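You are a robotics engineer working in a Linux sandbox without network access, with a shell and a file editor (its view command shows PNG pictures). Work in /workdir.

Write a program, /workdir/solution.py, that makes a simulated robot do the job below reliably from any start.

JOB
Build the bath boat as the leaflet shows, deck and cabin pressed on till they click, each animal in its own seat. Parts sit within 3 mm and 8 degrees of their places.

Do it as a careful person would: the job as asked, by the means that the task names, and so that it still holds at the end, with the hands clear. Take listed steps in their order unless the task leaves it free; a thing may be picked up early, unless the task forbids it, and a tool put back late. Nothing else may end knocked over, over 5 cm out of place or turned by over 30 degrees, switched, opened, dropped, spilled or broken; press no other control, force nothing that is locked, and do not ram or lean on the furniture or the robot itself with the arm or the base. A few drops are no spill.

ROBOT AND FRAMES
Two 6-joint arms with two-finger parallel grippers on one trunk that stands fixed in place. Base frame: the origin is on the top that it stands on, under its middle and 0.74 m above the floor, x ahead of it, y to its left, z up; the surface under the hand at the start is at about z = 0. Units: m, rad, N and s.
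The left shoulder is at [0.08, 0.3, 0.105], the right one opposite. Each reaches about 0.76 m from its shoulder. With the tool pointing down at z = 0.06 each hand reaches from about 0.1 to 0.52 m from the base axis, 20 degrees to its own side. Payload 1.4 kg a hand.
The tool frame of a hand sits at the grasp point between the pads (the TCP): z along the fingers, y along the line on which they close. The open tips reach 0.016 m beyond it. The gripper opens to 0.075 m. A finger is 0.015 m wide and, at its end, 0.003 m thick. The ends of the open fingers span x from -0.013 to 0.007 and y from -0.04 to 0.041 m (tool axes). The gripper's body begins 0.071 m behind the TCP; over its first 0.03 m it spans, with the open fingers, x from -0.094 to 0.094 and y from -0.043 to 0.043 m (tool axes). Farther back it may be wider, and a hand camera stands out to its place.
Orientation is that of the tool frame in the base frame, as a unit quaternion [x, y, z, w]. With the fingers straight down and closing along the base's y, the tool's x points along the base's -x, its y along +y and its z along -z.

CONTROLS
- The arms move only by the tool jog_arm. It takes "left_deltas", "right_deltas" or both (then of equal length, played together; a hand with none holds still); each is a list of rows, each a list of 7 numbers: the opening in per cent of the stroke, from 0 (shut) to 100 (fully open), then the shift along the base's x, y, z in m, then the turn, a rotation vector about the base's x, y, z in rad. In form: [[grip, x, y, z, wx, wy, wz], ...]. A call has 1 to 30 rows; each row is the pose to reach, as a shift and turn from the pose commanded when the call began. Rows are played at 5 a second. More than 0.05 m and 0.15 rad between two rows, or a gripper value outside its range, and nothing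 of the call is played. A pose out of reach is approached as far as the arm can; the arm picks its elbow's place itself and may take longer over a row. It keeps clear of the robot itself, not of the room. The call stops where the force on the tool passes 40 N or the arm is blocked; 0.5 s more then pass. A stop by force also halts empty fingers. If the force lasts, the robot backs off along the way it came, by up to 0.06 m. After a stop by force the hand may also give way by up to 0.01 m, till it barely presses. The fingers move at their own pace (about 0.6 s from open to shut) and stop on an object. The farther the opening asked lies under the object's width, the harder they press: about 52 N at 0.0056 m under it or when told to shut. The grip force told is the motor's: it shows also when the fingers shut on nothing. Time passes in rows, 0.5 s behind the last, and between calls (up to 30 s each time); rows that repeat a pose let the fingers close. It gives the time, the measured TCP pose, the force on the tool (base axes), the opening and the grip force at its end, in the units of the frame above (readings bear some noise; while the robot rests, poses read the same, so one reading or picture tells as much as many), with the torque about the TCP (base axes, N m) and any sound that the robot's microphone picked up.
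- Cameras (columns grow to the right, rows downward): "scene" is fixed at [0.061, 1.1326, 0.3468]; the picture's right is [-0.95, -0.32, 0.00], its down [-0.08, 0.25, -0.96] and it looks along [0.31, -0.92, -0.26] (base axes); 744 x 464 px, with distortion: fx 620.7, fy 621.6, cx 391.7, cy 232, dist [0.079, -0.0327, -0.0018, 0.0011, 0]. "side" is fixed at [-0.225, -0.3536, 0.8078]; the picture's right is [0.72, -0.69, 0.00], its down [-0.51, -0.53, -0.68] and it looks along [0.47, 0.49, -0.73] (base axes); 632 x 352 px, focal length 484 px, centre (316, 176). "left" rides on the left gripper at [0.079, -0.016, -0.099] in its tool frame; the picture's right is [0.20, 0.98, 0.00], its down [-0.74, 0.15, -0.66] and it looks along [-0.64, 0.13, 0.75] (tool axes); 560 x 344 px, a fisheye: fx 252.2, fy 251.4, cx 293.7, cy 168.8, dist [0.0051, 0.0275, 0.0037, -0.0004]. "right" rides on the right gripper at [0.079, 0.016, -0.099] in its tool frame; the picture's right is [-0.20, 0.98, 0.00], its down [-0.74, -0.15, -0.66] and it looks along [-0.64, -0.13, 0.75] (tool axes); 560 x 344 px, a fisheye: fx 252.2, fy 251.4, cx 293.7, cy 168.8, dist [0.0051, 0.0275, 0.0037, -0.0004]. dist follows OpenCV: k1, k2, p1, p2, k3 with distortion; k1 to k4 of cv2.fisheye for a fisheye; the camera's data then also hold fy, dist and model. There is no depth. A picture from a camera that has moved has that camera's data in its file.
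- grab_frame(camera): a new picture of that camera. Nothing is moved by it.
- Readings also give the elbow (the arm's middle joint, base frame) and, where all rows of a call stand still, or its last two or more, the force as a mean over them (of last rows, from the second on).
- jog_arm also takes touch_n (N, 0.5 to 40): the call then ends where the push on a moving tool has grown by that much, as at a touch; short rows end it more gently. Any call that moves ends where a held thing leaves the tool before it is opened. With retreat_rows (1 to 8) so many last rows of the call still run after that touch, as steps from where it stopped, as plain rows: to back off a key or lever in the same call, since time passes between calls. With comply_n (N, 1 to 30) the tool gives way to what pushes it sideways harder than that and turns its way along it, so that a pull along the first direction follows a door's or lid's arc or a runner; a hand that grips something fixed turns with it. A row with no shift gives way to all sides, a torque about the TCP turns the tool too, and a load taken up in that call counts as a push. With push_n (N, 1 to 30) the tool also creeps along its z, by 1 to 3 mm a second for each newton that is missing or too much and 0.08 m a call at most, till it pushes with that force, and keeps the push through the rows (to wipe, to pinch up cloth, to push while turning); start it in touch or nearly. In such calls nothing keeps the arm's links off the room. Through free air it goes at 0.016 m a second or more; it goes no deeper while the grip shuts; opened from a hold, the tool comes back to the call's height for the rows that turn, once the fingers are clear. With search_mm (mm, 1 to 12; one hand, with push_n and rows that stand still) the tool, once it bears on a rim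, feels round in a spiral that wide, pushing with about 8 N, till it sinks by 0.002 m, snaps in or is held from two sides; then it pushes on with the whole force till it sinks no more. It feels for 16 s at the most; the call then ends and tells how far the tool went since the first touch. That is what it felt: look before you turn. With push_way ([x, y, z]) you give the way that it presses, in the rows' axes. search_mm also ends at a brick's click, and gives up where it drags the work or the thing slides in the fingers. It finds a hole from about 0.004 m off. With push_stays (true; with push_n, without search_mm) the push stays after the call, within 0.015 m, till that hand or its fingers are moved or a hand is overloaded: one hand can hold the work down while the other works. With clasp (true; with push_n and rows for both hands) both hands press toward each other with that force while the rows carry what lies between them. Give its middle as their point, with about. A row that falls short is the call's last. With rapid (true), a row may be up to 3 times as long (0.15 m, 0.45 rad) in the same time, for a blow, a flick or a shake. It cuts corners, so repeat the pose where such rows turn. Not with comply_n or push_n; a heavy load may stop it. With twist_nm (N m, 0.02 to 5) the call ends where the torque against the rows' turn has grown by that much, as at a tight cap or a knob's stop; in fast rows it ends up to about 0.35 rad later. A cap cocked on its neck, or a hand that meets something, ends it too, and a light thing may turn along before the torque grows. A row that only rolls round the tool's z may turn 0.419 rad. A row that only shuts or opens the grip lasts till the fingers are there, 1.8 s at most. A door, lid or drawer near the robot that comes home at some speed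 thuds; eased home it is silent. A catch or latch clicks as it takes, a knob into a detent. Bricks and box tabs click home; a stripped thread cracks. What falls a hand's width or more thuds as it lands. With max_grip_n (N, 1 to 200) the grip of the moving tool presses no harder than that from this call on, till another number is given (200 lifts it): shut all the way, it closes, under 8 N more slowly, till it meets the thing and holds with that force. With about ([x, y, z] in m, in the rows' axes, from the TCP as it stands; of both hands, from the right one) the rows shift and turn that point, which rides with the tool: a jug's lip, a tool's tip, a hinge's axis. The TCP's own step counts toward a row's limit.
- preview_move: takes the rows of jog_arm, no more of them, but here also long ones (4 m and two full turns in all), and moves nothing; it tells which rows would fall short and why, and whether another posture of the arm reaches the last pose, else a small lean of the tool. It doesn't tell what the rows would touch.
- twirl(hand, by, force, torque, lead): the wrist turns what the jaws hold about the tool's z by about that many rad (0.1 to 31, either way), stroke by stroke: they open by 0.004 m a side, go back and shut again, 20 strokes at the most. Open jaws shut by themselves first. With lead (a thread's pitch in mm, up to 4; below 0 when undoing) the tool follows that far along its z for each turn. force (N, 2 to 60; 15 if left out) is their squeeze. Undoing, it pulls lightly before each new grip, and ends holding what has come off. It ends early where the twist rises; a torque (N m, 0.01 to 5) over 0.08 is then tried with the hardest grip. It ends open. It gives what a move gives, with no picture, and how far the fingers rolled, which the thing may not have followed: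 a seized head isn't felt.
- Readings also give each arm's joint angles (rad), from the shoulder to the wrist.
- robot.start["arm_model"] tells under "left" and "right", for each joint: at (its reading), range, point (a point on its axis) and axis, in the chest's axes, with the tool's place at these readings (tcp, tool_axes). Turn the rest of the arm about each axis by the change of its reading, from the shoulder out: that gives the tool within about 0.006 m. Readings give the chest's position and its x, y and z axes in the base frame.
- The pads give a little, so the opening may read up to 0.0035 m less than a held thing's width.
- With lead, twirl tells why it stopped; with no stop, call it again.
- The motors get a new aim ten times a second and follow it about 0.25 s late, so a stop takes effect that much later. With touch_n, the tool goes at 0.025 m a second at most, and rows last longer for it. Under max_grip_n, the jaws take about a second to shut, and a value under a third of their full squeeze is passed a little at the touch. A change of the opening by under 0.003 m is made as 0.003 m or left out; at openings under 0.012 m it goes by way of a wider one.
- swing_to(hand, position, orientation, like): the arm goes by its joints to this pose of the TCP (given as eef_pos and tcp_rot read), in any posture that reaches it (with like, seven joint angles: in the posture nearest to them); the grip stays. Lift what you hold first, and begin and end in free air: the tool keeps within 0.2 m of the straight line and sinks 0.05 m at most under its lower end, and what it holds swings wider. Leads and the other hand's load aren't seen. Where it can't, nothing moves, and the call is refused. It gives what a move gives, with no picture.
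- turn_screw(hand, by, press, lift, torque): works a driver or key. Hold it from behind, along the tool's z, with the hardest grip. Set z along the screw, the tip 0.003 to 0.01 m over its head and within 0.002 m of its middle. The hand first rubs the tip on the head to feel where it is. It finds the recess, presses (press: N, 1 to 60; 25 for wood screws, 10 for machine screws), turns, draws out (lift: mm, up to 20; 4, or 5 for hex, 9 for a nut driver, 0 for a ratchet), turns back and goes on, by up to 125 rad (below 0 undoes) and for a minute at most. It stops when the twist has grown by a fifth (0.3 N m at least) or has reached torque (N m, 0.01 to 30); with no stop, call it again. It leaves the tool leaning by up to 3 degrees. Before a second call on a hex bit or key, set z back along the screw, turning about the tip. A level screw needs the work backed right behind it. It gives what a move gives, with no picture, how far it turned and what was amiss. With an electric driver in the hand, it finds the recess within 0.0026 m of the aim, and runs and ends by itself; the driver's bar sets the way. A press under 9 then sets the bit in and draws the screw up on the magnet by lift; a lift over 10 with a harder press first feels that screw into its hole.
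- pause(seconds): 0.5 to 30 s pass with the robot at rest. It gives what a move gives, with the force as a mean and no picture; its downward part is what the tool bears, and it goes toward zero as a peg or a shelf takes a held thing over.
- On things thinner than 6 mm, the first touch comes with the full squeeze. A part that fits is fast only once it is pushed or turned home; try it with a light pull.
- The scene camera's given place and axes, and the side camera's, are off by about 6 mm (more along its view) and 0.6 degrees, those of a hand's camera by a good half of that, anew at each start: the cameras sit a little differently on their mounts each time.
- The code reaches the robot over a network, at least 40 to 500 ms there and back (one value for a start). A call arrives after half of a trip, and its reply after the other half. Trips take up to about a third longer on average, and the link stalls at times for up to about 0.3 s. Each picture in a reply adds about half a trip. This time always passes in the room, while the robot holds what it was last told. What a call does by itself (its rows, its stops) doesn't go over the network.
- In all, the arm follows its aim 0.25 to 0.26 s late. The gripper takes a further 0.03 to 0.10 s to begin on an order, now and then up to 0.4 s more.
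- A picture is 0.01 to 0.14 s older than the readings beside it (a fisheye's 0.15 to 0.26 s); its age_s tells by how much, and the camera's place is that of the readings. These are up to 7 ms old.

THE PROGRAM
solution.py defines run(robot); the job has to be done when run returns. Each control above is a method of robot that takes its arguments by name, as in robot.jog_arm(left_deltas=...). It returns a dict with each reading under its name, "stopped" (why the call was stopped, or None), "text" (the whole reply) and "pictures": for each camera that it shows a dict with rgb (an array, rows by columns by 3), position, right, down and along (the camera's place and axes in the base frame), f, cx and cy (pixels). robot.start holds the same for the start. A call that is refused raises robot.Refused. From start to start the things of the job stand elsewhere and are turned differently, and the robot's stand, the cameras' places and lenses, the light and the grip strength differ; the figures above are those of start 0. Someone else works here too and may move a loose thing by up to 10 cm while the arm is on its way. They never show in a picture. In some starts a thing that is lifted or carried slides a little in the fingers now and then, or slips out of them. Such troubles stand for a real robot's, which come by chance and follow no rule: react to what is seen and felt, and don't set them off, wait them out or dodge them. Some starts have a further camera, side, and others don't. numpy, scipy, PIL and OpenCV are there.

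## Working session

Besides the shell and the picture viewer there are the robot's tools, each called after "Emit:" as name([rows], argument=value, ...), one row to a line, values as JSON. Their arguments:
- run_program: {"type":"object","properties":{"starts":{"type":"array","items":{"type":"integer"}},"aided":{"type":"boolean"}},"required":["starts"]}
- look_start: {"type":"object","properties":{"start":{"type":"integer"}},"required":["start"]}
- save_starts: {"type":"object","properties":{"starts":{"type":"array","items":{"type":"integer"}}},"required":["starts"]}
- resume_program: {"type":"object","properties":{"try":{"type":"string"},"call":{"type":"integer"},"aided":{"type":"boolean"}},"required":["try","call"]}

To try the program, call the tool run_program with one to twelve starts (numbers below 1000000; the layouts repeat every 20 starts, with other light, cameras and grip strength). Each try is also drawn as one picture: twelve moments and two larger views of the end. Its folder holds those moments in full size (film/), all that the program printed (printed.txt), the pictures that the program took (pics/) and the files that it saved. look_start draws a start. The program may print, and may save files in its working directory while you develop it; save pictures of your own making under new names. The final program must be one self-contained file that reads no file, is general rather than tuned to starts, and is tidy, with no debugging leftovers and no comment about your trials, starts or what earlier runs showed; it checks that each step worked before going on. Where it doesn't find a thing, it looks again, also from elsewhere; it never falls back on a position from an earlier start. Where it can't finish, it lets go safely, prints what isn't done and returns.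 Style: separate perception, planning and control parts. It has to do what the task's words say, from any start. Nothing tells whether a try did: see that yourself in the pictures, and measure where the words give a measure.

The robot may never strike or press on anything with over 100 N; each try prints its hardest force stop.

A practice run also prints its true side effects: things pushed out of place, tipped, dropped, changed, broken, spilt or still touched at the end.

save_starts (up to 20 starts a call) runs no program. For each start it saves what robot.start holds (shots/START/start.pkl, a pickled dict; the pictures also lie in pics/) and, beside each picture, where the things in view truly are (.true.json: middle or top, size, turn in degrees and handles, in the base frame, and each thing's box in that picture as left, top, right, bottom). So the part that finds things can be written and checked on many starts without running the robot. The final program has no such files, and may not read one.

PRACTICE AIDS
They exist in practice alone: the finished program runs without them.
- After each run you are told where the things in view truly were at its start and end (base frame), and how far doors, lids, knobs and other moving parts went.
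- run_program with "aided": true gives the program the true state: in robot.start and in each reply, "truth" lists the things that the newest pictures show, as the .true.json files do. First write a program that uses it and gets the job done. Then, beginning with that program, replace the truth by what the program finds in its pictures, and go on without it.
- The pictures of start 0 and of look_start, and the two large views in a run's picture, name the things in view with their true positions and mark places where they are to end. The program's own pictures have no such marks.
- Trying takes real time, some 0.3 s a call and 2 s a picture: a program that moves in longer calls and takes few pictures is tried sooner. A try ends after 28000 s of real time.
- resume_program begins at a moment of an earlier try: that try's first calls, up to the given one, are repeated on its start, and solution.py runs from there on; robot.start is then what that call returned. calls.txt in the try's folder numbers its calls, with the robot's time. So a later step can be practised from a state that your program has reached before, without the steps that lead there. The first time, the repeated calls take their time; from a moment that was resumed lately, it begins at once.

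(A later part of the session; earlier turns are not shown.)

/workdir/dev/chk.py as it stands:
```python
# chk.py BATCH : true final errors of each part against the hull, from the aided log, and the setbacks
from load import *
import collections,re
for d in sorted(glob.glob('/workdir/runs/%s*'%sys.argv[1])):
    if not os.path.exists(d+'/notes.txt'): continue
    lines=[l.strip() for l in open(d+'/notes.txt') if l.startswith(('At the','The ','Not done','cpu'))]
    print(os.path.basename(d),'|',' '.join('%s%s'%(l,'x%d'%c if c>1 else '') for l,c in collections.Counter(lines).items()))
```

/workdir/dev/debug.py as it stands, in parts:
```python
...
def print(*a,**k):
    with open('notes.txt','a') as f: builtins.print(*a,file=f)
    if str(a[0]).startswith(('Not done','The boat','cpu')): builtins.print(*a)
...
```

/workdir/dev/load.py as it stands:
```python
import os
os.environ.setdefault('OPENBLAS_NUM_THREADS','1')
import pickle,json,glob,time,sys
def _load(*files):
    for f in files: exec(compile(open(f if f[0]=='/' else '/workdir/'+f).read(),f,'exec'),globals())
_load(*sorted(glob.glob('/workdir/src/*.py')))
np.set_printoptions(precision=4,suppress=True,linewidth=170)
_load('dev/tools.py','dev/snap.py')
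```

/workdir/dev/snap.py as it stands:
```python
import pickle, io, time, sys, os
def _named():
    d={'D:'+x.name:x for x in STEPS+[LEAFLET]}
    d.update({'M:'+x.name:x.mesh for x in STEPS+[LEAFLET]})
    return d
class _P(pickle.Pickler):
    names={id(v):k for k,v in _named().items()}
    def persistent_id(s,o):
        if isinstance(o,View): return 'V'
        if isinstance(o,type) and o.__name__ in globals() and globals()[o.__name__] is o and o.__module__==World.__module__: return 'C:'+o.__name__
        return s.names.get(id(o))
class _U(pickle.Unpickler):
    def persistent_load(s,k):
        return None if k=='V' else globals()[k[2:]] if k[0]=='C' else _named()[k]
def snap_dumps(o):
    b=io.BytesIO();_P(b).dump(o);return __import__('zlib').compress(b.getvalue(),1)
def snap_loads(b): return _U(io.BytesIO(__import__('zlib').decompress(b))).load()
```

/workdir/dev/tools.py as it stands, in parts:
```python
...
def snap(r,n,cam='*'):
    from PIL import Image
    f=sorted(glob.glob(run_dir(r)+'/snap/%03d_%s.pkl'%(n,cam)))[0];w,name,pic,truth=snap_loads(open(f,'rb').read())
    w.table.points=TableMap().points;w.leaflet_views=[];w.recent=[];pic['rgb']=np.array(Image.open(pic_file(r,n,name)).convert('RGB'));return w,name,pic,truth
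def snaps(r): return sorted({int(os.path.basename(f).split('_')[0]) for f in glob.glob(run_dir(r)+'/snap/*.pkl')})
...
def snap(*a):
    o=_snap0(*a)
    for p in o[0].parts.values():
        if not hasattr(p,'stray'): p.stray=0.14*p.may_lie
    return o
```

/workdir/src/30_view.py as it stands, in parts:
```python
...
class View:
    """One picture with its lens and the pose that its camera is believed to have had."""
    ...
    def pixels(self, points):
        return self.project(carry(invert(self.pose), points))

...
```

```bash
cd /workdir/dev; python3 chk.py 024 | cut -c1-700; echo; grep -v "rivals" ../runs/024_start117/notes.txt | cut -c1-170 | head -70
```

```text
024_start100 | At the lifebuoy: a pose is out of reach.x12 Not done: lifebuoy, lion, giraffe, fox cpu 158.522952039 calls 397
024_start104 | The boat is built. cpu 171.144568327 calls 519
024_start108 | At the lion: the right arm fell short. At the lion: the left arm finds no way. The mast has left its seat. At the mast: the mast doesn't sit right. The boat is built. cpu 230.418970878 calls 617
024_start109 | At the hull: the hull has slipped out. At the wheel: no grasp is in reach.x4 Not done: wheel, deck, hood, cabin, roof, aft funnel, fore funnel, mast, lifebuoy, lion, giraffe, fox cpu 120.943546919 calls 166
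024_start114 | The boat is built. cpu 167.829076689 calls 528
024_start117 | At the ballast: the ballast isn't seen where it was. At the ballast: the ballast isn't to be seen.x2 Not done: ballast, wheel, deck, hood, cabin, roof, aft funnel, fore funnel, mast, lifebuoy, lion, giraffe, fox cpu 1067.647297515 calls 482
024_start118 | The boat is built. cpu 184.573543356 calls 490
024_start119 | At the giraffe: the giraffe doesn't sit right.x2 The fox has left its seat. The boat is built. cpu 194.802712058 calls 582

    #0 s t0 5.7s fits:
    #0 s t0 2.8s fits:
    #0 r t0 2.9s fits:lea5,cab5,dec4,whe4,fox4,fun6 NEW deck,aft funnel,cabin,fox,wheel
    #0 l t0 2.5s fits:whe4,lea4,hul3,roo5,lif7,mas5 NEW roof,lifebuoy,mast,hull
    turn fox 2 [-0.021 -0.018  0.    -0.003 -0.007 -0.067 -0.14  -0.141 -0.036 -0.013 -0.013 -0.015]
    #2 r t21 3.6s fits:hul4,dec4,cab5,fun6,fox6,mas7,whe7,lea5,hoo6,gir4,lio6,fun6,bal5 NEW hood,lion,fore funnel,giraffe,ballast
    berth 29.4 118 [20.  20.3 20.3]
    == hull hull l w24 tilt10 r0.40 c0.3 via(0.22,0.03)
    #7 l t48 1.9s fits:hul3,hoo5,dec5,whe5,lea4
    overrun [ 2. -3.  1. -3. -2. -2.] [-1.  1.  1. -1.  1. -1.] [0.1 -1.3 1.0 | -0.3 -0.2 -0.2]
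    #9 l t54 1.5s fits:hul3,hoo4,dec5,whe4,lea3
    pick error [1.1 1.5 21.1 | 0.6 0.1 0.2]
    overrun [ 1. -3.  3. -0. -1. -1.] [-1.  1.  1. -1.  1. -1.] [-0.8 -0.2 0.1 | -0.0 0.0 -0.1]
    #11 l t59 1.7s fits:hul3,hoo5,dec5,whe5
    pick error [1.5 0.0 0.6 | 0.2 0.1 0.2]
    width 0.0242 0.0245
    #14 l t64 1.3s fits:hul3,hoo5,dec5,whe4,lea4
    in hand [1.2 -0.2 0.2 | 0.7 0.2 -0.4]
    turn giraffe 6 [-0.127 -0.176 -0.165 -0.165 -0.197 -0.128  0.    -0.269 -0.356 -0.292 -0.258 -0.166]
    #17 l t74 1.3s fits:hul3,hoo7,gir5,fun6,fun6,mas7,roo5,dec4,bal4,lif5
    overrun [  3.  -2.   6. -15.   9.  -5.] [-1.  1.  1. -1.  1. -1.] [1.4 -0.9 -1.8 | -0.3 -0.7 -0.6]
    put [-0.1 0.7 0.4 | 0.3 0.0 0.0] 3.7
    #24 l t89 0.9s fits:hul4,hoo6,gir5,fun6,mas7,fun6,dec4,roo4,bal4
    == ballast ballast r w17 tilt0 r0.12 c3.0
    #30 r t113 5.8s fits:hul5,lio6,fun6,gir7 DENIED ballast LOST ballast
At the ballast: the ballast isn't seen where it was.
    mishap 
    #36 r t130 2.6s fits:hul4,gir5,cab6,hoo7,fun6,fun6,lio6,roo4,dec5,mas8
    #38 r t136 4.5s fits:hul4,hoo7,gir4,lio4,roo5,dec5,mas6,lif4
    #40 r t144 1.3s fits:hul3,cab5,dec5,whe5,gir5,fun5,fox6,roo6,lea6
    #42 r t150 6.0s fits:hul5,lio6,gir5,fun6,fun6
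    #45 l t161 0.4s fits:
    #48 r t172 2.8s fits:fun7,fun7
    #51 l t181 0.6s fits:dec4,lif7,roo5,mas6,whe4,lea5
    #54 r t204 2.7s fits:lio3,gir7
    #56 r t212 5.6s fits:hul4,hoo6,dec4,gir4,lio6,mas7,cab7,lif5
    #58 r t222 1.2s fits:hul4,cab6,hoo5,whe4,fox4,fun5,mas7,roo5,lif4,lea6
    #60 r t227 5.7s fits:hul4,cab5,gir4,lio6,hoo6,whe5,fun6,fun6,fox4,lea6
    #63 r t242 4.6s fits: DENIED leaflet
    #65 r t252 1.2s fits:hul5,fun6,fun7
    #67 l t257 0.3s fits:dec4,whe4,roo5,lea4
    turn fox 8 [-0.157 -0.212 -0.258 -0.386 -0.568 -0.459 -0.266 -0.025 -0.016 -0.035 -0.071 -0.124]
    #70 l t264 6.7s fits:hul4,cab6,gir4,fox6,fun6,fun6,whe5,lio6
    #73 l t279 4.1s fits:hul3,lio4
    #75 l t288 6.6s fits:dec5,cab6,whe6,fox5,fun6 DENIED leaflet
    #77 l t299 6.2s fits:hul4,cab5,gir5,whe5,lio5,fox5,fun6,fun8,lea5
    #80 l t312 0.1s fits:dec5
    #82 l t317 0.1s fits:lif6
    #85 r t326 3.7s fits:hul5,cab6,fun6,fun6
    #88 r t340 6.1s fits:hul3,hoo6,gir5,lio6,fun7,lif4,mas7
    #90 r t350 6.7s fits:hul4,lio6,gir4,hoo4
    #93 r t366 5.9s fits:hul4,hoo5,dec5,gir4,lio6,roo5,mas6,whe5,lif4,fox8
    #96 r t382 4.5s fits:lio6
    #99 r t394 6.9s fits:hul4,hoo6,lio6,gir6,fun7
    #101 r t405 6.1s fits:hul4,lio6,gir5,cab6,fun6,fox8
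    #104 r t419 6.5s fits:hul3,hoo6,gir5,lio6,roo5,mas7,lif4
    #106 r t429 5.0s fits:hul4,cab5,gir5,lio6,whe5,dec4,hoo6,fun5,fun6,fox4,lif3
    #109 r t441 5.5s fits:hul4,hoo6,gir4,lio6,fun6
    #111 r t450 5.7s fits:hul5,hoo6,lio4,gir5,fun6,lif4,mas7,fun4
    #113 r t461 7.1s fits:dec5,whe5,fox4,lea4
    #115 r t471 6.7s fits:cab4,whe4,dec5,fox5,lea4
    #117 r t482 6.1s fits:hul4,cab6,gir5,lio6,hoo7,whe4,fun6,fun6,fox4,lea5
    #119 r t494 5.8s fits:hul4,hoo6,dec5,gir5,lio6,cab8,fun5,mas7,roo4,lif4,fun7
    #121 r t502 6.5s fits:hul4,lio4,gir5,hoo7,roo5,mas6,fun7,lif4
    #124 r t519 5.6s fits:lio6
    #127 r t532 5.2s fits:hul4,lio6,gir5,cab5,hoo7,fun6,dec4,fun6,lea3
    #130 r t546 6.2s fits:hul3,hoo6,gir7,lio6,lif5
    #132 r t555 5.9s fits:hul3,lio6
    #135 r t569 6.1s fits:hul4,cab4,whe4,gir5,dec4,fox4,fun5,fun6,lio6,lea3
    #137 r t580 5.5s fits:dec5,whe5,fox5,cab4,lea5
```

```bash
cd /workdir/dev; tail -32 ../runs/024_start100/notes.txt | cut -c1-200; echo; tail -42 ../runs/024_start109/notes.txt | cut -c1-200
```

```text
At the lifebuoy: a pose is out of reach.
    mishap 
    == lifebuoy lifebuoy l w32 tilt11 r0.39 c0.3
At the lifebuoy: a pose is out of reach.
    mishap 
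    == lifebuoy lifebuoy l w32 tilt11 r0.39 c0.3
At the lifebuoy: a pose is out of reach.
    mishap 
    == lifebuoy lifebuoy l w32 tilt11 r0.39 c0.3
At the lifebuoy: a pose is out of reach.
    mishap 
    == lifebuoy lifebuoy l w32 tilt11 r0.39 c0.4
At the lifebuoy: a pose is out of reach.
    mishap 
    == lifebuoy lifebuoy l w32 tilt11 r0.39 c0.4
At the lifebuoy: a pose is out of reach.
    mishap 
    == lifebuoy lifebuoy l w32 tilt11 r0.39 c0.4
At the lifebuoy: a pose is out of reach.
    mishap 
    == lifebuoy lifebuoy l w32 tilt11 r0.39 c0.4
At the lifebuoy: a pose is out of reach.
    mishap 
    == lifebuoy lifebuoy l w32 tilt11 r0.39 c0.4
At the lifebuoy: a pose is out of reach.
    mishap 
    #387 l t754 0.2s fits:lif6,gir5,lea5
    overrun [-7.  5. -3. -1. -2. -5.] [-1.  1.  1. -1.  1. -1.] [1.0 1.0 0.1 | -0.1 0.0 0.1]
    put [-0.2 0.4 0.0 | -0.0 0.1 0.2] 6.17
    #394 l t766 0.2s fits:gir5,lif6,lea2
Not done: lifebuoy, lion, giraffe, fox
cpu 158.522952039 calls 397

    == wheel deck r w31 tilt40 r0.62 c6.0 via(0.15,0.00)
    #120 r t289 0.5s fits:dec4,whe4,roo3
    overrun [-1. -1.  2.  5.  3. -6.] [-1.  1. -1. -1.  1. -1.] [-1.1 -1.6 -0.5 | -0.4 0.2 0.1]
    #122 r t293 0.3s fits:dec4,whe4,roo3
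    pick error [1.1 1.6 22.5 | 0.1 0.2 0.4]
    overrun [ 2.  0. -1. -8.  1. -3.] [-1.  1. -1.  1.  1. -1.] [1.6 1.3 1.1 | -0.0 -0.5 0.2]
    #124 r t297 0.1s fits:dec4,whe4,roo3
    pick error [2.0 0.1 0.3 | 0.0 0.5 0.4]
    overrun [ 1. -2.  3. -9.  0. -5.] [-1.  1. -1.  1.  1. -1.] [1.3 0.6 1.4 | -0.1 -0.5 0.3]
    #126 r t301 0.2s fits:dec4,whe4,roo3
    pick error [1.9 0.0 0.2 | 0.0 0.4 0.4]
    width 0.029 0.030600000000000002
    #129 r t304 0.3s fits:dec4,whe4,roo3
    in hand [-1.2 -0.3 1.1 | 0.1 0.6 0.4]
    #132 r t312 0.9s fits:dec4,cab5,gir4,fox5,lio4
    overrun [ -2.   8.  -4.   8.  10. -12.] [-1.  1.  1. -1.  1. -1.] [2.2 -1.4 -2.0 | -0.7 -0.5 0.1]
    put [1.0 0.1 -0.1 | -0.1 -0.2 -0.1] 5.08
    #139 r t325 0.3s fits:dec4,cab5,gir4,fox5,lio4
    == wheel None None
    #141 r t332 0.3s fits:hul3,bal3,whe4,cab5,roo4,lio6,lif4,mas5,fox5
At the wheel: no grasp is in reach.
    mishap 
    == wheel None None
    #146 r t343 0.2s fits:hul3,bal6,whe4,lif6,hoo5,fun5,fun6,lea8
At the wheel: no grasp is in reach.
    mishap 
          rivals [(157, np.float64(1.0)), (149, np.float64(0.97)), (152, np.float64(-0.1)), (140, np.float64(-0.25)), (153, np.float64(-0.16)), (141, np.float64(-0.13))] [770, 783, 779, 796, 774, 818,
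    #150 l t349 2.0s fits:lif5,roo5
          rivals [(78, np.float64(1.0)), (149, np.float64(0.98)), (121, np.float64(0.1)), (80, np.float64(-0.55)), (64, np.float64(0.06)), (157, np.float64(-0.96))] [135, 178, 164, 162, 157, 214, -484
    #152 r t355 1.6s fits:dec5,hul3,hoo6,cab2,fox4,roo5,lio5,mas5,gir5,lif5
          rivals [(186, np.float64(1.0)), (178, np.float64(1.0)), (182, np.float64(1.0)), (175, np.float64(0.53)), (187, np.float64(-0.25)), (184, np.float64(-0.84))] [1007, 1005, 1014, 1016, 976, 102
    #154 r t360 2.0s fits:hul4,fun5,roo4,lif4,fun5,lea8,whe5 NEW wheel
    == wheel None None
    #157 l t370 1.2s fits:roo6,whe4,lio7,mas6
At the wheel: no grasp is in reach.
    mishap 
    == wheel None None
    #161 l t380 0.5s fits:hul4,bal5,roo6,lif6,whe5,fun6
At the wheel: no grasp is in reach.
    mishap 
Not done: wheel, deck, hood, cabin, roof, aft funnel, fore funnel, mast, lifebuoy, lion, giraffe, fox
cpu 120.943546919 calls 166
```

```bash
cd /workdir/dev; cat see.py | head -30; python3 - <<'EOF'
from load import *
r='024_start117'
for n in snaps(r):
    if n>20 and n<260:
        w,cam,pic,truth=snap(r,n)
        v=View(pic);v.pose=w.cameras[cam].frame
        px=View(pic).pixels(np.array([0.063,-0.266,0.008]))
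        if any('ballast' in x['name'] for x in truth): print(n,cam,px.round(),[x.get('box') for x in truth if 'ballast' in x['name']])
EOF
```

```text
# see.py RUN PART|- n1 n2 ... : belief after each picture; opts raw, sN (scale), cN (columns), zN (crop size)
from load import *
r,part=sys.argv[1:3];ns=[int(a) for a in sys.argv[3:] if a.isdigit()];o={a[0]:float(a[1:]) for a in sys.argv[3:] if a[0] in 'scz'}
S=o.get('s',1.5 if part=='-' else 3);ims=[]
for n in ns:
    w,name,pic,truth=snap(r,n);k=w.observe(name,pic);b=w.bodies();v=k.view
    im=canvas(v,S) if 'raw' in sys.argv else overlay(v,b,range(len(w.things)),S)
    if part!='-':
        p=w.parts[[x for x in w.parts if x.startswith(part)][0]];im=crop_at(im,v.pixels(carry(p.frame,p.mesh.middle))*S,int(o.get('z',480)))
        f=k.fits.get(p);print(n,show6(difference(p.local,np.eye(4))),f and 'sup %.2f fill %.2f shown %.2f size %.0f sur %.1f'%(f.support,f.fill,f.shown,f.size,f.surprise))
    cv2.putText(im,str(n),(5,22),0,.7,(255,255,255),2);ims.append(im)
cv2.imwrite('v/a.png',tile(ims,int(o.get('c',min(len(ims),2 if part=='-' else 3)))))
24 left [-29. 106.] [None]
30 right [226.  12.] [None]
36 right [199.  55.] [None]
38 right [124. 245.] [None]
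40 right [ 43. 178.] [None]
42 right [153. 117.] [None]
45 left [ 605. -169.] [None]
48 right [143. 231.] [None]
51 left [-208. -144.] [None]
54 right [-45. 305.] [None]
56 right [100. 209.] [None]
58 right [  35. -151.] [None]
60 right [ 146. -112.] [None]
63 right [-23.  -7.] [None]
65 right [561. 136.] [None]
67 left [-272. -219.] [None]
70 left [287. 181.] [None]
73 left [146. 112.] [None]
75 left [-51.  31.] [None]
77 left [218. 221.] [None]
80 left [-695. -790.] [None]
82 left [812.   3.] [None]
85 right [71. 98.] [None]
88 right [489. 128.] [None]
90 right [ 387. -137.] [None]
93 right [ 71. 263.] [None]
96 right [522.   8.] [None]
99 right [ 24. 180.] [None]
101 right [146.  60.] [None]
104 right [708.  89.] [None]
106 right [ 406. -152.] [None]
109 right [ 64. 184.] [None]
111 right [ 11. 194.] [None]
113 right [ 145. -321.] [None]
115 right [ 154. -460.] [None]
117 right [ 193. -119.] [None]
119 right [121. 173.] [None]
121 right [115. 203.] [None]
124 right [470.  50.] [None]
127 right [167. -31.] [None]
130 right [628.  75.] [None]
132 right [605.  38.] [None]
135 right [533. -97.] [None]
137 right [  27. -137.] [None]
140 right [515. 182.] [None]
142 right [  90. -117.] [None]
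146 left [560. 106.] [None]
148 left [352. 288.] [None]
150 left [19. 65.] [None]
152 right [426. -39.] [None]
155 left [ 63. 328.] [None]
157 right [141. -55.] [None]
159 right [116. 241.] [None]
161 right [145. 148.] [None]
164 right [645.  64.] [None]
166 left [-191.  238.] [None]
168 right [440. -43.] [None]
171 right [  9. 137.] [None]
173 right [ -33. -112.] [None]
175 right [ 388. -536.] [None]
177 right [-314. -186.] [None]
179 right [ 88. 219.] [None]
182 right [397. -18.] [None]
184 left [ 10. 238.] [None]
186 left [-410. -183.] [None]
188 left [ 295. -176.] [None]
190 right [ 448. -352.] [None]
192 right [447. 203.] [None]
195 left [325. 203.] [None]
199 right [-10. 218.] [None]
201 left [421.  59.] [None]
203 right [ 59. -14.] [None]
205 right [142. 194.] [None]
208 left [-105.  234.] [None]
210 right [74. 94.] [None]
212 left [-89.  23.] [None]
214 left [-113.  157.] [None]
216 left [-119. -104.] [None]
218 left [-310.   27.] [None]
221 left [359. 291.] [None]
224 left [ 283. -115.] [None]
227 right [ 215. -473.] [None]
229 left [204. 191.] [None]
231 left [398. 199.] [None]
233 left [381.  98.] [None]
235 left [246. 151.] [None]
237 left [ 11. 110.] [None]
239 left [ 57. 212.] [None]
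242 left [-66. 333.] [None]
244 right [109.  91.] [None]
247 left [ 380. -814.] [None]
251 right [674.  87.] [None]
256 right [ 90. 139.] [None]
258 right [155. 215.] [None]
```

```bash
cd /workdir/dev; python3 see.py 024_start117 - 30 36 38 42 48 70 raw s1.0 c3
```

```text
          rivals [(0, np.float64(1.0)), (0, np.float64(0.99)), (0, np.float64(1.0)), (0, np.float64(1.0)), (0, np.float64(0.98)), (0, np.float64(0.76))] [412, 304, 453, 262, 381, 326, -55]
          rivals [(0, np.float64(0.99)), (0, np.float64(0.95)), (0, np.float64(1.0)), (0, np.float64(1.0)), (0, np.float64(0.92)), (0, np.float64(0.72))] [259, 424, 422, 429, 472, 437, -57]
          rivals [(0, np.float64(1.0)), (0, np.float64(0.91)), (0, np.float64(0.99)), (0, np.float64(0.95))] [206, 217, 162, -31, 182, 56, -54]
          rivals [] [-149, -134, -149, -146, -121, -95, -146]
          rivals [(45, np.float64(0.78)), (47, np.float64(0.75))] [-133, 160, -114, -95, 106, 283, -185]
          rivals [(16, np.float64(0.7)), (0, np.float64(0.69))] [-231, -199, -138, -188, 30, 21, -181]
          rivals [(36, np.float64(0.99)), (0, np.float64(0.86)), (35, np.float64(0.99)), (33, np.float64(0.99)), (58, np.float64(0.7)), (55, np.float64(0.61))] [194, 237, 196, 187, 220, 234, -192]
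          rivals [(28, np.float64(0.99)), (0, np.float64(0.96)), (0, np.float64(0.98)), (0, np.float64(0.99)), (47, np.float64(0.69)), (34, np.float64(0.71))] [123, 145, 123, 123, 152, 158, -295]
          rivals [(32, np.float64(0.98)), (33, np.float64(0.81)), (24, np.float64(0.8))] [111, 124, 123, 122, 184, 248, -233]
          rivals [(26, np.float64(0.75)), (27, np.float64(0.78))] [33, 48, 43, 40, 150, 162, -271]
          rivals [] [-84, -87, -83, -84, -16, -17, -220]
          rivals [(0, np.float64(0.97)), (40, np.float64(0.96)), (0, np.float64(0.94)), (0, np.float64(0.93)), (0, np.float64(0.94)), (40, np.float64(0.9))] [410, 473, 410, 412, 469, 549, -63]
          rivals [(0, np.float64(0.84)), (47, np.float64(0.83)), (0, np.float64(0.76))] [71, 136, 69, 60, 174, 173, -50]
          rivals [] [-273, -309, -292, -277, -79, -82, -64]
          rivals [(0, np.float64(0.8))] [-286, -93, -114, -175, 90, -43, -61]
          rivals [(0, np.float64(0.99)), (0, np.float64(0.96)), (0, np.float64(0.99)), (0, np.float64(0.99)), (0, np.float64(0.95)), (0, np.float64(0.9))] [706, 740, 706, 789, 735, 777, -21]
          rivals [(0, np.float64(0.97)), (0, np.float64(0.96)), (0, np.float64(0.99)), (0, np.float64(1.0)), (0, np.float64(0.94)), (0, np.float64(0.65))] [455, 581, 423, 436, 502, 589, -20]
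    turn fox 8 [-0.157 -0.212 -0.258 -0.386 -0.569 -0.459 -0.264 -0.025 -0.016 -0.035 -0.07  -0.124]
          rivals [(0, np.float64(0.99)), (0, np.float64(0.87)), (0, np.float64(0.98)), (0, np.float64(0.99)), (0, np.float64(0.86)), (0, np.float64(0.83))] [231, 292, 200, 256, 331, 290, -745]
          rivals [(31, np.float64(0.98)), (39, np.float64(0.67)), (31, np.float64(0.99)), (42, np.float64(0.94)), (57, np.float64(0.75)), (44, np.float64(0.55))] [122, 99, 118, 120, 193, 162, -655]
          rivals [(4, np.float64(1.0)), (5, np.float64(0.97)), (4, np.float64(1.0)), (7, np.float64(1.0)), (5, np.float64(0.98)), (20, np.float64(0.91))] [57, 61, 52, 52, 63, 51, -715]
          rivals [(0, np.float64(0.99)), (0, np.float64(0.92)), (0, np.float64(0.99)), (0, np.float64(0.99)), (0, np.float64(0.86)), (0, np.float64(0.91))] [233, 283, 256, 206, 291, 284, -505]
          rivals [(0, np.float64(0.81)), (0, np.float64(0.8))] [-133, 35, -134, -135, 133, 126, -651]
```

View /workdir/dev/v/a.png

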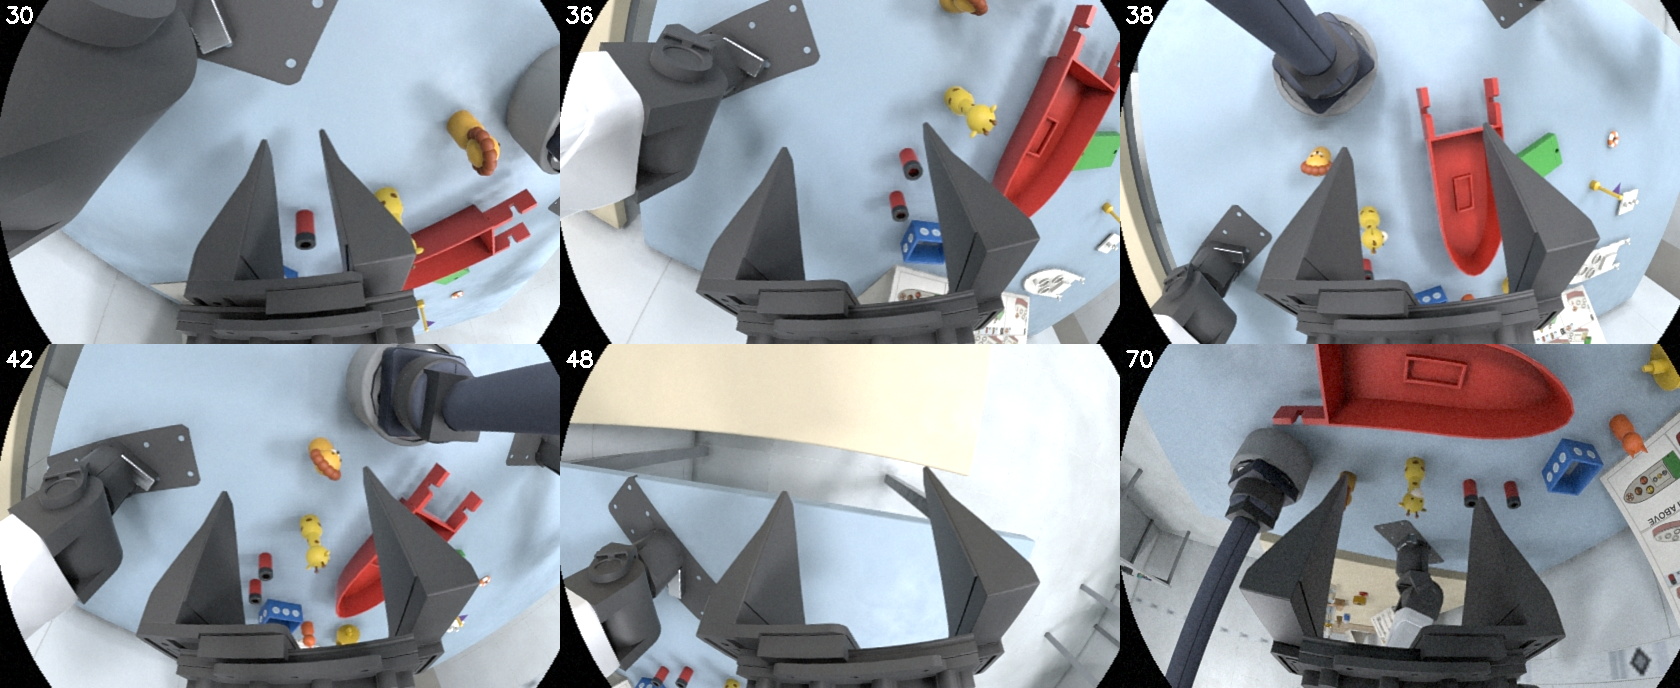

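```bash
cd /workdir/dev; grep -n -m1 -B22 "At the lifebuoy" ../runs/024_start100/notes.txt | cut -c1-200; cat ../src/32_belief.py | sed -n 85,160p; cat ../src/24_robot.py
```

```text
303-    #336 l t665 0.3s fits:dec5,roo3,fun5,fun6,mas5,lio6,fox4
304-    overrun [-3. -1.  5. -4. -6. -3.] [-1. -1.  1. -1.  1. -1.] [-0.1 0.1 -1.0 | -0.1 0.2 -0.1]
305-    #338 l t669 0.3s fits:dec6,roo3,fun5,cab5,fun5,mas4,lio6,fox4
306-    hover [-0.6 -0.5 2.4 | -0.3 -0.2 -0.2] [0.2 0.3 0.3 | 0.3 0.3 0.6]
307-    #341 l t676 0.4s fits:dec6,roo3,fun4,cab5,hoo6,fun6,mas3,lio6,fox4
308-    enter [-0.3 0.5 -4.4 | -0.1 -0.2 -0.0] 2.09
309-    home [0.1 0.0 0.3 | -0.1 -0.3 0.0] 2.66 
310-    #346 l t683 0.3s fits:dec6,roo3,cab5,fun5,mas4,fun5,lio6,fox4
311-    seated True [0.4 -0.3 0.2 | -1.0 -0.1 1.5]
312-    #349 l t689 0.9s fits:dec4,hoo4,roo3,mas6,fun4,fun4,cab5,gir5,lio7,lif4,lea5
313-    seated True [-0.4 0.0 1.5 | -0.4 -0.1 0.6]
314-    == lifebuoy lifebuoy l w32 tilt10 r0.38 c0.3
315-    #352 l t697 0.5s fits:gir4,lif6,fox4,lea6
316-    overrun [-6.  1. -9.  4. -5.  1.] [-1.  1.  1. -1.  1. -1.] [1.7 1.0 1.8 | -0.3 -0.1 0.3]
317-    #354 l t700 0.2s fits:gir4,lif6,fox5,lea6
318-    pick error [1.7 2.7 19.8 | 0.1 0.2 0.4]
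319-    overrun [ 1. -2.  4.  2.  3.  0.] [-1.  1.  1. -1.  1. -1.] [-1.5 0.7 -0.1 | 0.2 0.2 0.0]
320-    #356 l t704 0.4s fits:gir5,lif6,fox4,lea6
321-    pick error [1.8 1.4 0.3 | 0.2 0.2 0.1]
322-    width 0.0299 0.0316
323-    #359 l t708 0.2s fits:gir4,lif6,fox5,lea6
324-    in hand [-0.5 -1.3 -0.2 | 0.5 0.4 -0.8]
325:At the lifebuoy: a pose is out of reach.
        back = lever(axes.T, np.zeros(3))
        self.belief.cov[self.span, self.span] += back @ noise @ back.T

    def constrain(self, other, rows, values, errors):
        """Take in that, as seen from another frame, this one is off by a step with rows @ step = values."""
        information = np.diag(np.asarray(errors) ** -2.0)
        self.belief.update(rows @ self.jacobian_against(other), information, information @ values)


class ArmModel:
    """Where an arm truly is for given motor readings; its frame is that of the tool.

    Its errors are the foot's pose, each joint's zero, each joint's yield under the arm's weight,
    and a slop of the tool that changes with the posture.
    """

    FOOT, ZERO, YIELD, SLOP = (slice(6 * k, 6 * k + 6) for k in range(4))
    USUAL = np.r_[10, 0, -3, 0, -15, 0, 0, 7, 0, 45, 0, 0, 0, 0.8, 0, 10, 14, 0, np.zeros(6)] / 1000
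    DOUBT = np.r_[10, 6, 5, 10, 15, 10, 10, 12, 12, 40, 35, 50, 0, 1, 1, 5, 6, 0,
                  0.5, 0.5, 0.5, 2.5, 2.5, 2.5] / 1000
    BACKLASH = np.array([-3.2, -1.2, -0.2, -0.6, -0.9, -0.9]) / 1000

    def __init__(self, belief, side, joints, width):
        self.belief, self.side, self.sign = belief, side, SIDES[side]
        self.errors = self.USUAL.copy()
        self.span = belief.enrol(self, np.diag(self.DOUBT ** 2))
        self.joints, self.drive, self.width = joints, np.zeros(6), width
        self.held, self.grip = None, 0.0  # the part between the fingers, and their opening on it
        self.balks = []  # postures beyond which it would not go
        self.correct(0)

    def correct(self, step):
        self.errors = self.errors + step
        self.foot = nudge(shift(*foot_of(self.sign)[:2, 3]), self.errors[self.FOOT])
        self.placing = self.foot @ shift(*-foot_of(self.sign)[:2, 3])
        self.torques = gravity_torques(self.sign, self.joints)
        self.bend = self.bend_at(self.torques, self.drive)
        self.links = self.placing @ link_frames(self.sign, self.joints + self.bend)
        self.frame = nudge(self.links[6], self.errors[self.SLOP])

    def bend_at(self, torques, drive):
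        return self.errors[self.ZERO] + self.errors[self.YIELD] * torques + self.BACKLASH * drive

    def jacobian(self):
        twists = joint_twists(self.sign, self.links)
        result = np.zeros((6, len(self.belief.cov)))
        result[:, self.span] = np.c_[lever(np.eye(3), self.frame[:3, 3] - self.foot[:3, 3]),
                                     twists, twists * self.torques, np.eye(6)]
        return result

    def read(self, joints, drive):
        """Take new readings, with the way in which each motor is being driven (-1 to 1)."""
        kept = math.exp(-norm(joints - self.joints) / 0.5 - norm(drive - self.drive) / 25)
        slop = slice(self.span.stop - 6, self.span.stop)
        self.belief.restate(slop, kept * np.eye(len(self.belief.cov))[slop],
                            (1 - kept ** 2) * np.diag(self.DOUBT[self.SLOP] ** 2))
        self.errors[self.SLOP] *= kept
        self.joints, self.drive = joints, drive
        self.correct(0)

    def links_at(self, joints):
        """The true frames of the links and the tool for other readings, or a stack of them."""
        return self.placing @ link_frames(self.sign, joints + self.bend)

    def joints_for(self, tool):
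        """The readings at which the tool has a pose, or a stack of them; NaN out of reach."""
        joints = ideal_joints(self.sign, invert(self.placing) @ tool) - self.bend
        return np.where(np.all((joints > JOINT_LOW) & (joints < JOINT_HIGH), -1)[..., None],
                        joints, np.nan)

    def fine_joints_for(self, tool, drive):
        """The same for one pose, with the yield and the backlash that the arm will have there."""
        bare = nudge(tool, -self.errors[self.SLOP])
        true = ideal_joints(self.sign, invert(self.placing) @ bare)
        return true - self.bend_at(gravity_torques(self.sign, true - self.bend), drive)

# ======================================================================================
# Models: the robot
# ======================================================================================

SIDES = {"left": 1, "right": -1}
UPPER_ARM, FOREARM, ELBOW_RISE, WRIST_DROP = 0.264, 0.245, 0.06, 0.074
WRIST_TO_TOOL = np.array([0.044, 0, 0.1663])
JOINT_LOW = np.array([-2.583, -1.535, 0.035, -1.535, 0.035, -2.059])
JOINT_HIGH = np.array([3.019, 2.059, 3.054, 1.535, 3.106, 2.059])
SAFE_LOW = np.array([-2.5, -1.0, 0.55, -1.43, 0.4, -1.95])
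SAFE_HIGH = np.array([2.5, 1.95, 2.85, 1.47, 2.75, 1.95])
STROKE = 0.075
FINGER_TIP = 0.0157

FINGER_SECTIONS = [  # z, front and back x, inner and outer y at the front, inner y at the back
    (-56.7, 4.8, -80, 3.8, 25.3, 3.8), (-50.2, 4.8, -65.7, 3.2, 25.1, 3.8),
    (-11.2, 6.7, -29.2, 0.7, 7.1, 0.6), (15.7, 6.1, -5.5, -0.1, 2.7, -0.2)]


def finger_mesh(sign):
    return Mesh([loft([[(back, sign * heel, z), (front, sign * inner, z), (front, sign * outer, z),
                        (back, sign * (heel + outer) / 2, z)]
                       for z, front, back, inner, outer, heel in FINGER_SECTIONS], BLACK)])


FINGERS = [finger_mesh(sign) for sign in BOTH]
PALM = Mesh([], [prism(rectangle(-94, 4, -64, 64), -84, -54, BLACK),
                 rod((-44, 0, -84), (-44, 0, -195), (31, 31), BLACK)])
HAND_SPACE = Mesh([], [prism(rectangle(-94, 100, -64, 64), -125, -50, BLACK), *PALM.vague,
                       prism(rectangle(-65, 8, -64, 64), -50, 16, BLACK)])
LINKS = [
    Mesh([], [prism(centred(76, 204), -110, -100, BLACK), rod((0, 0, -105), (0, 0, -35), (42, 36), BLACK)]),
    Mesh([], [prism(centred(90, 76, 10), -40, 35, BLACK)]),
    Mesh([], [prism(centred(62, 62), 0, 200, WHITE), prism(centred(74, 74), 200, 298, BLACK)]),
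    Mesh([], [prism(rectangle(50, 220, -28, 28), 32, 88, WHITE), prism(centred(90, 74, 15), -30, 92, BLACK)]),
    Mesh([], [prism(centred(66, 70), -35, 33, BLACK), rod((25, 0, -74), (98, 0, -74), (35, 35), BLACK)]),
]
FOOT_SPACE = Mesh([], [prism(centred(60, 210), -110, -59, BLACK)])  # the robot keeps its hands out of it
SHOULDER_SPACE = Mesh([], [*LINKS[0].vague, rod((0, 0, -40), (0, 0, 130), (75, 90), BLACK, 12)])
POST = Mesh([], [rod((0, 0, 0), (0, 0, 45), (52, 52), WHITE), rod((0, 0, 45), (0, 0, 100), (42, 30), BLACK),
                 rod((0, 0, 80), (-175, 0, 560), (22, 22), BLACK)])


@functools.lru_cache(8)
def gripper_mesh(width):
    return Mesh([placed(mesh.solids[0], np.eye(3), (0, sign * width / 2 / MM, 0))
                 for mesh, sign in zip(FINGERS, BOTH)])


def foot_of(sign):
    return shift(0.06, 0.3 * sign, 0.105)


def link_frames(sign, q):
    """The frames of an ideal arm's foot, five links and tool, stacked on the third-last axis."""
    q = np.moveaxis(np.asarray(q), -1, 0)
    steps = [pose(rot_z(-sign * q[0])), pose(rot_y(q[1]), (0.02, 0, 0)),
             pose(rot_y(q[2] - np.pi / 2), (0, 0, UPPER_ARM)),
             pose(rot_y(q[3] - np.pi / 2), (FOREARM, 0, ELBOW_RISE)),
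             pose(rot_x(sign * (q[4] - np.pi / 2)), (0, 0, -WRIST_DROP)),
             pose(rot_z(sign * q[5])) @ pose(DOWN) @ pose(None, WRIST_TO_TOOL)]
    foot = np.broadcast_to(foot_of(sign), steps[0].shape)
    return np.stack(list(itertools.accumulate(steps, np.matmul, initial=foot)), -3)


def ideal_tool(sign, q):
    return link_frames(sign, q)[..., 6, :, :]


def ideal_joints(sign, tool):
    """The joints that take an ideal arm's tool to a pose; NaN where it is too far."""
    wrist = tool[..., :3, 3] - tool[..., :3, :3] @ WRIST_TO_TOOL - foot_of(sign)[:3, 3]
    bearing = np.arctan2(wrist[..., 1], wrist[..., 0])
    turn = rot_z(-bearing) @ tool[..., :3, :3] @ DOWN
    pitch = np.arctan2(turn[..., 0, 2], turn[..., 2, 2])
    out = norm(wrist[..., :2]) - 0.02 + WRIST_DROP * np.sin(pitch)
    up = wrist[..., 2] + WRIST_DROP * np.cos(pitch)
    lower_arm = math.hypot(FOREARM, ELBOW_RISE)
    cosine = (out ** 2 + up ** 2 - UPPER_ARM ** 2 - lower_arm ** 2) / (2 * UPPER_ARM * lower_arm)
    bend = np.arccos(np.where(np.abs(cosine) < 1, cosine, np.nan))
    shoulder = np.arctan2(out, up) - np.arctan2(lower_arm * np.sin(bend),
                                                UPPER_ARM + lower_arm * cosine)
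    elbow = bend + math.atan2(ELBOW_RISE, FOREARM)
    return np.stack([-sign * bearing, shoulder, elbow, wrap(pitch + np.pi - shoulder - elbow),
                     np.pi / 2 - sign * np.arcsin(np.clip(turn[..., 1, 2], -1, 1)),
                     sign * np.arctan2(turn[..., 1, 0], turn[..., 1, 1])], -1)


def joint_twists(sign, frames):
    """How each joint moves and turns the tool: a 6 x 6 matrix with a column for each."""
    axes = np.array([-sign * frames[1, :3, 2], frames[2, :3, 1], frames[3, :3, 1],
                     frames[4, :3, 1], sign * frames[5, :3, 0], -sign * frames[6, :3, 2]])
    pivots = frames[[1, 2, 3, 4, 5, 5], :3, 3]
    return np.c_[np.cross(axes, frames[6, :3, 3] - pivots), axes].T


def gravity_torques(sign, q):
    """The torque (N m) that the arm's own weight puts on each joint."""
    frames = link_frames(sign, q)
    twists, tool = joint_twists(sign, frames), frames[6, :3, 3]
    shoulder, elbow, forearm_end, wrist = frames[2:6, :3, 3]
    loads = [((shoulder + elbow) / 2, 1.4), ((elbow + forearm_end) / 2, 1.0),
             ((forearm_end + wrist) / 2, 0.45), (wrist, 0.4), (carry(frames[6], (-0.03, 0, -0.1)), 0.8)]
    torques = np.zeros(6)
    for last, (centre, mass) in enumerate(loads, 2):
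        weight = -9.81 * mass * UP
        torques[:last] += (np.r_[weight, np.cross(centre - tool, weight)] @ twists)[:last]
    return torques
```

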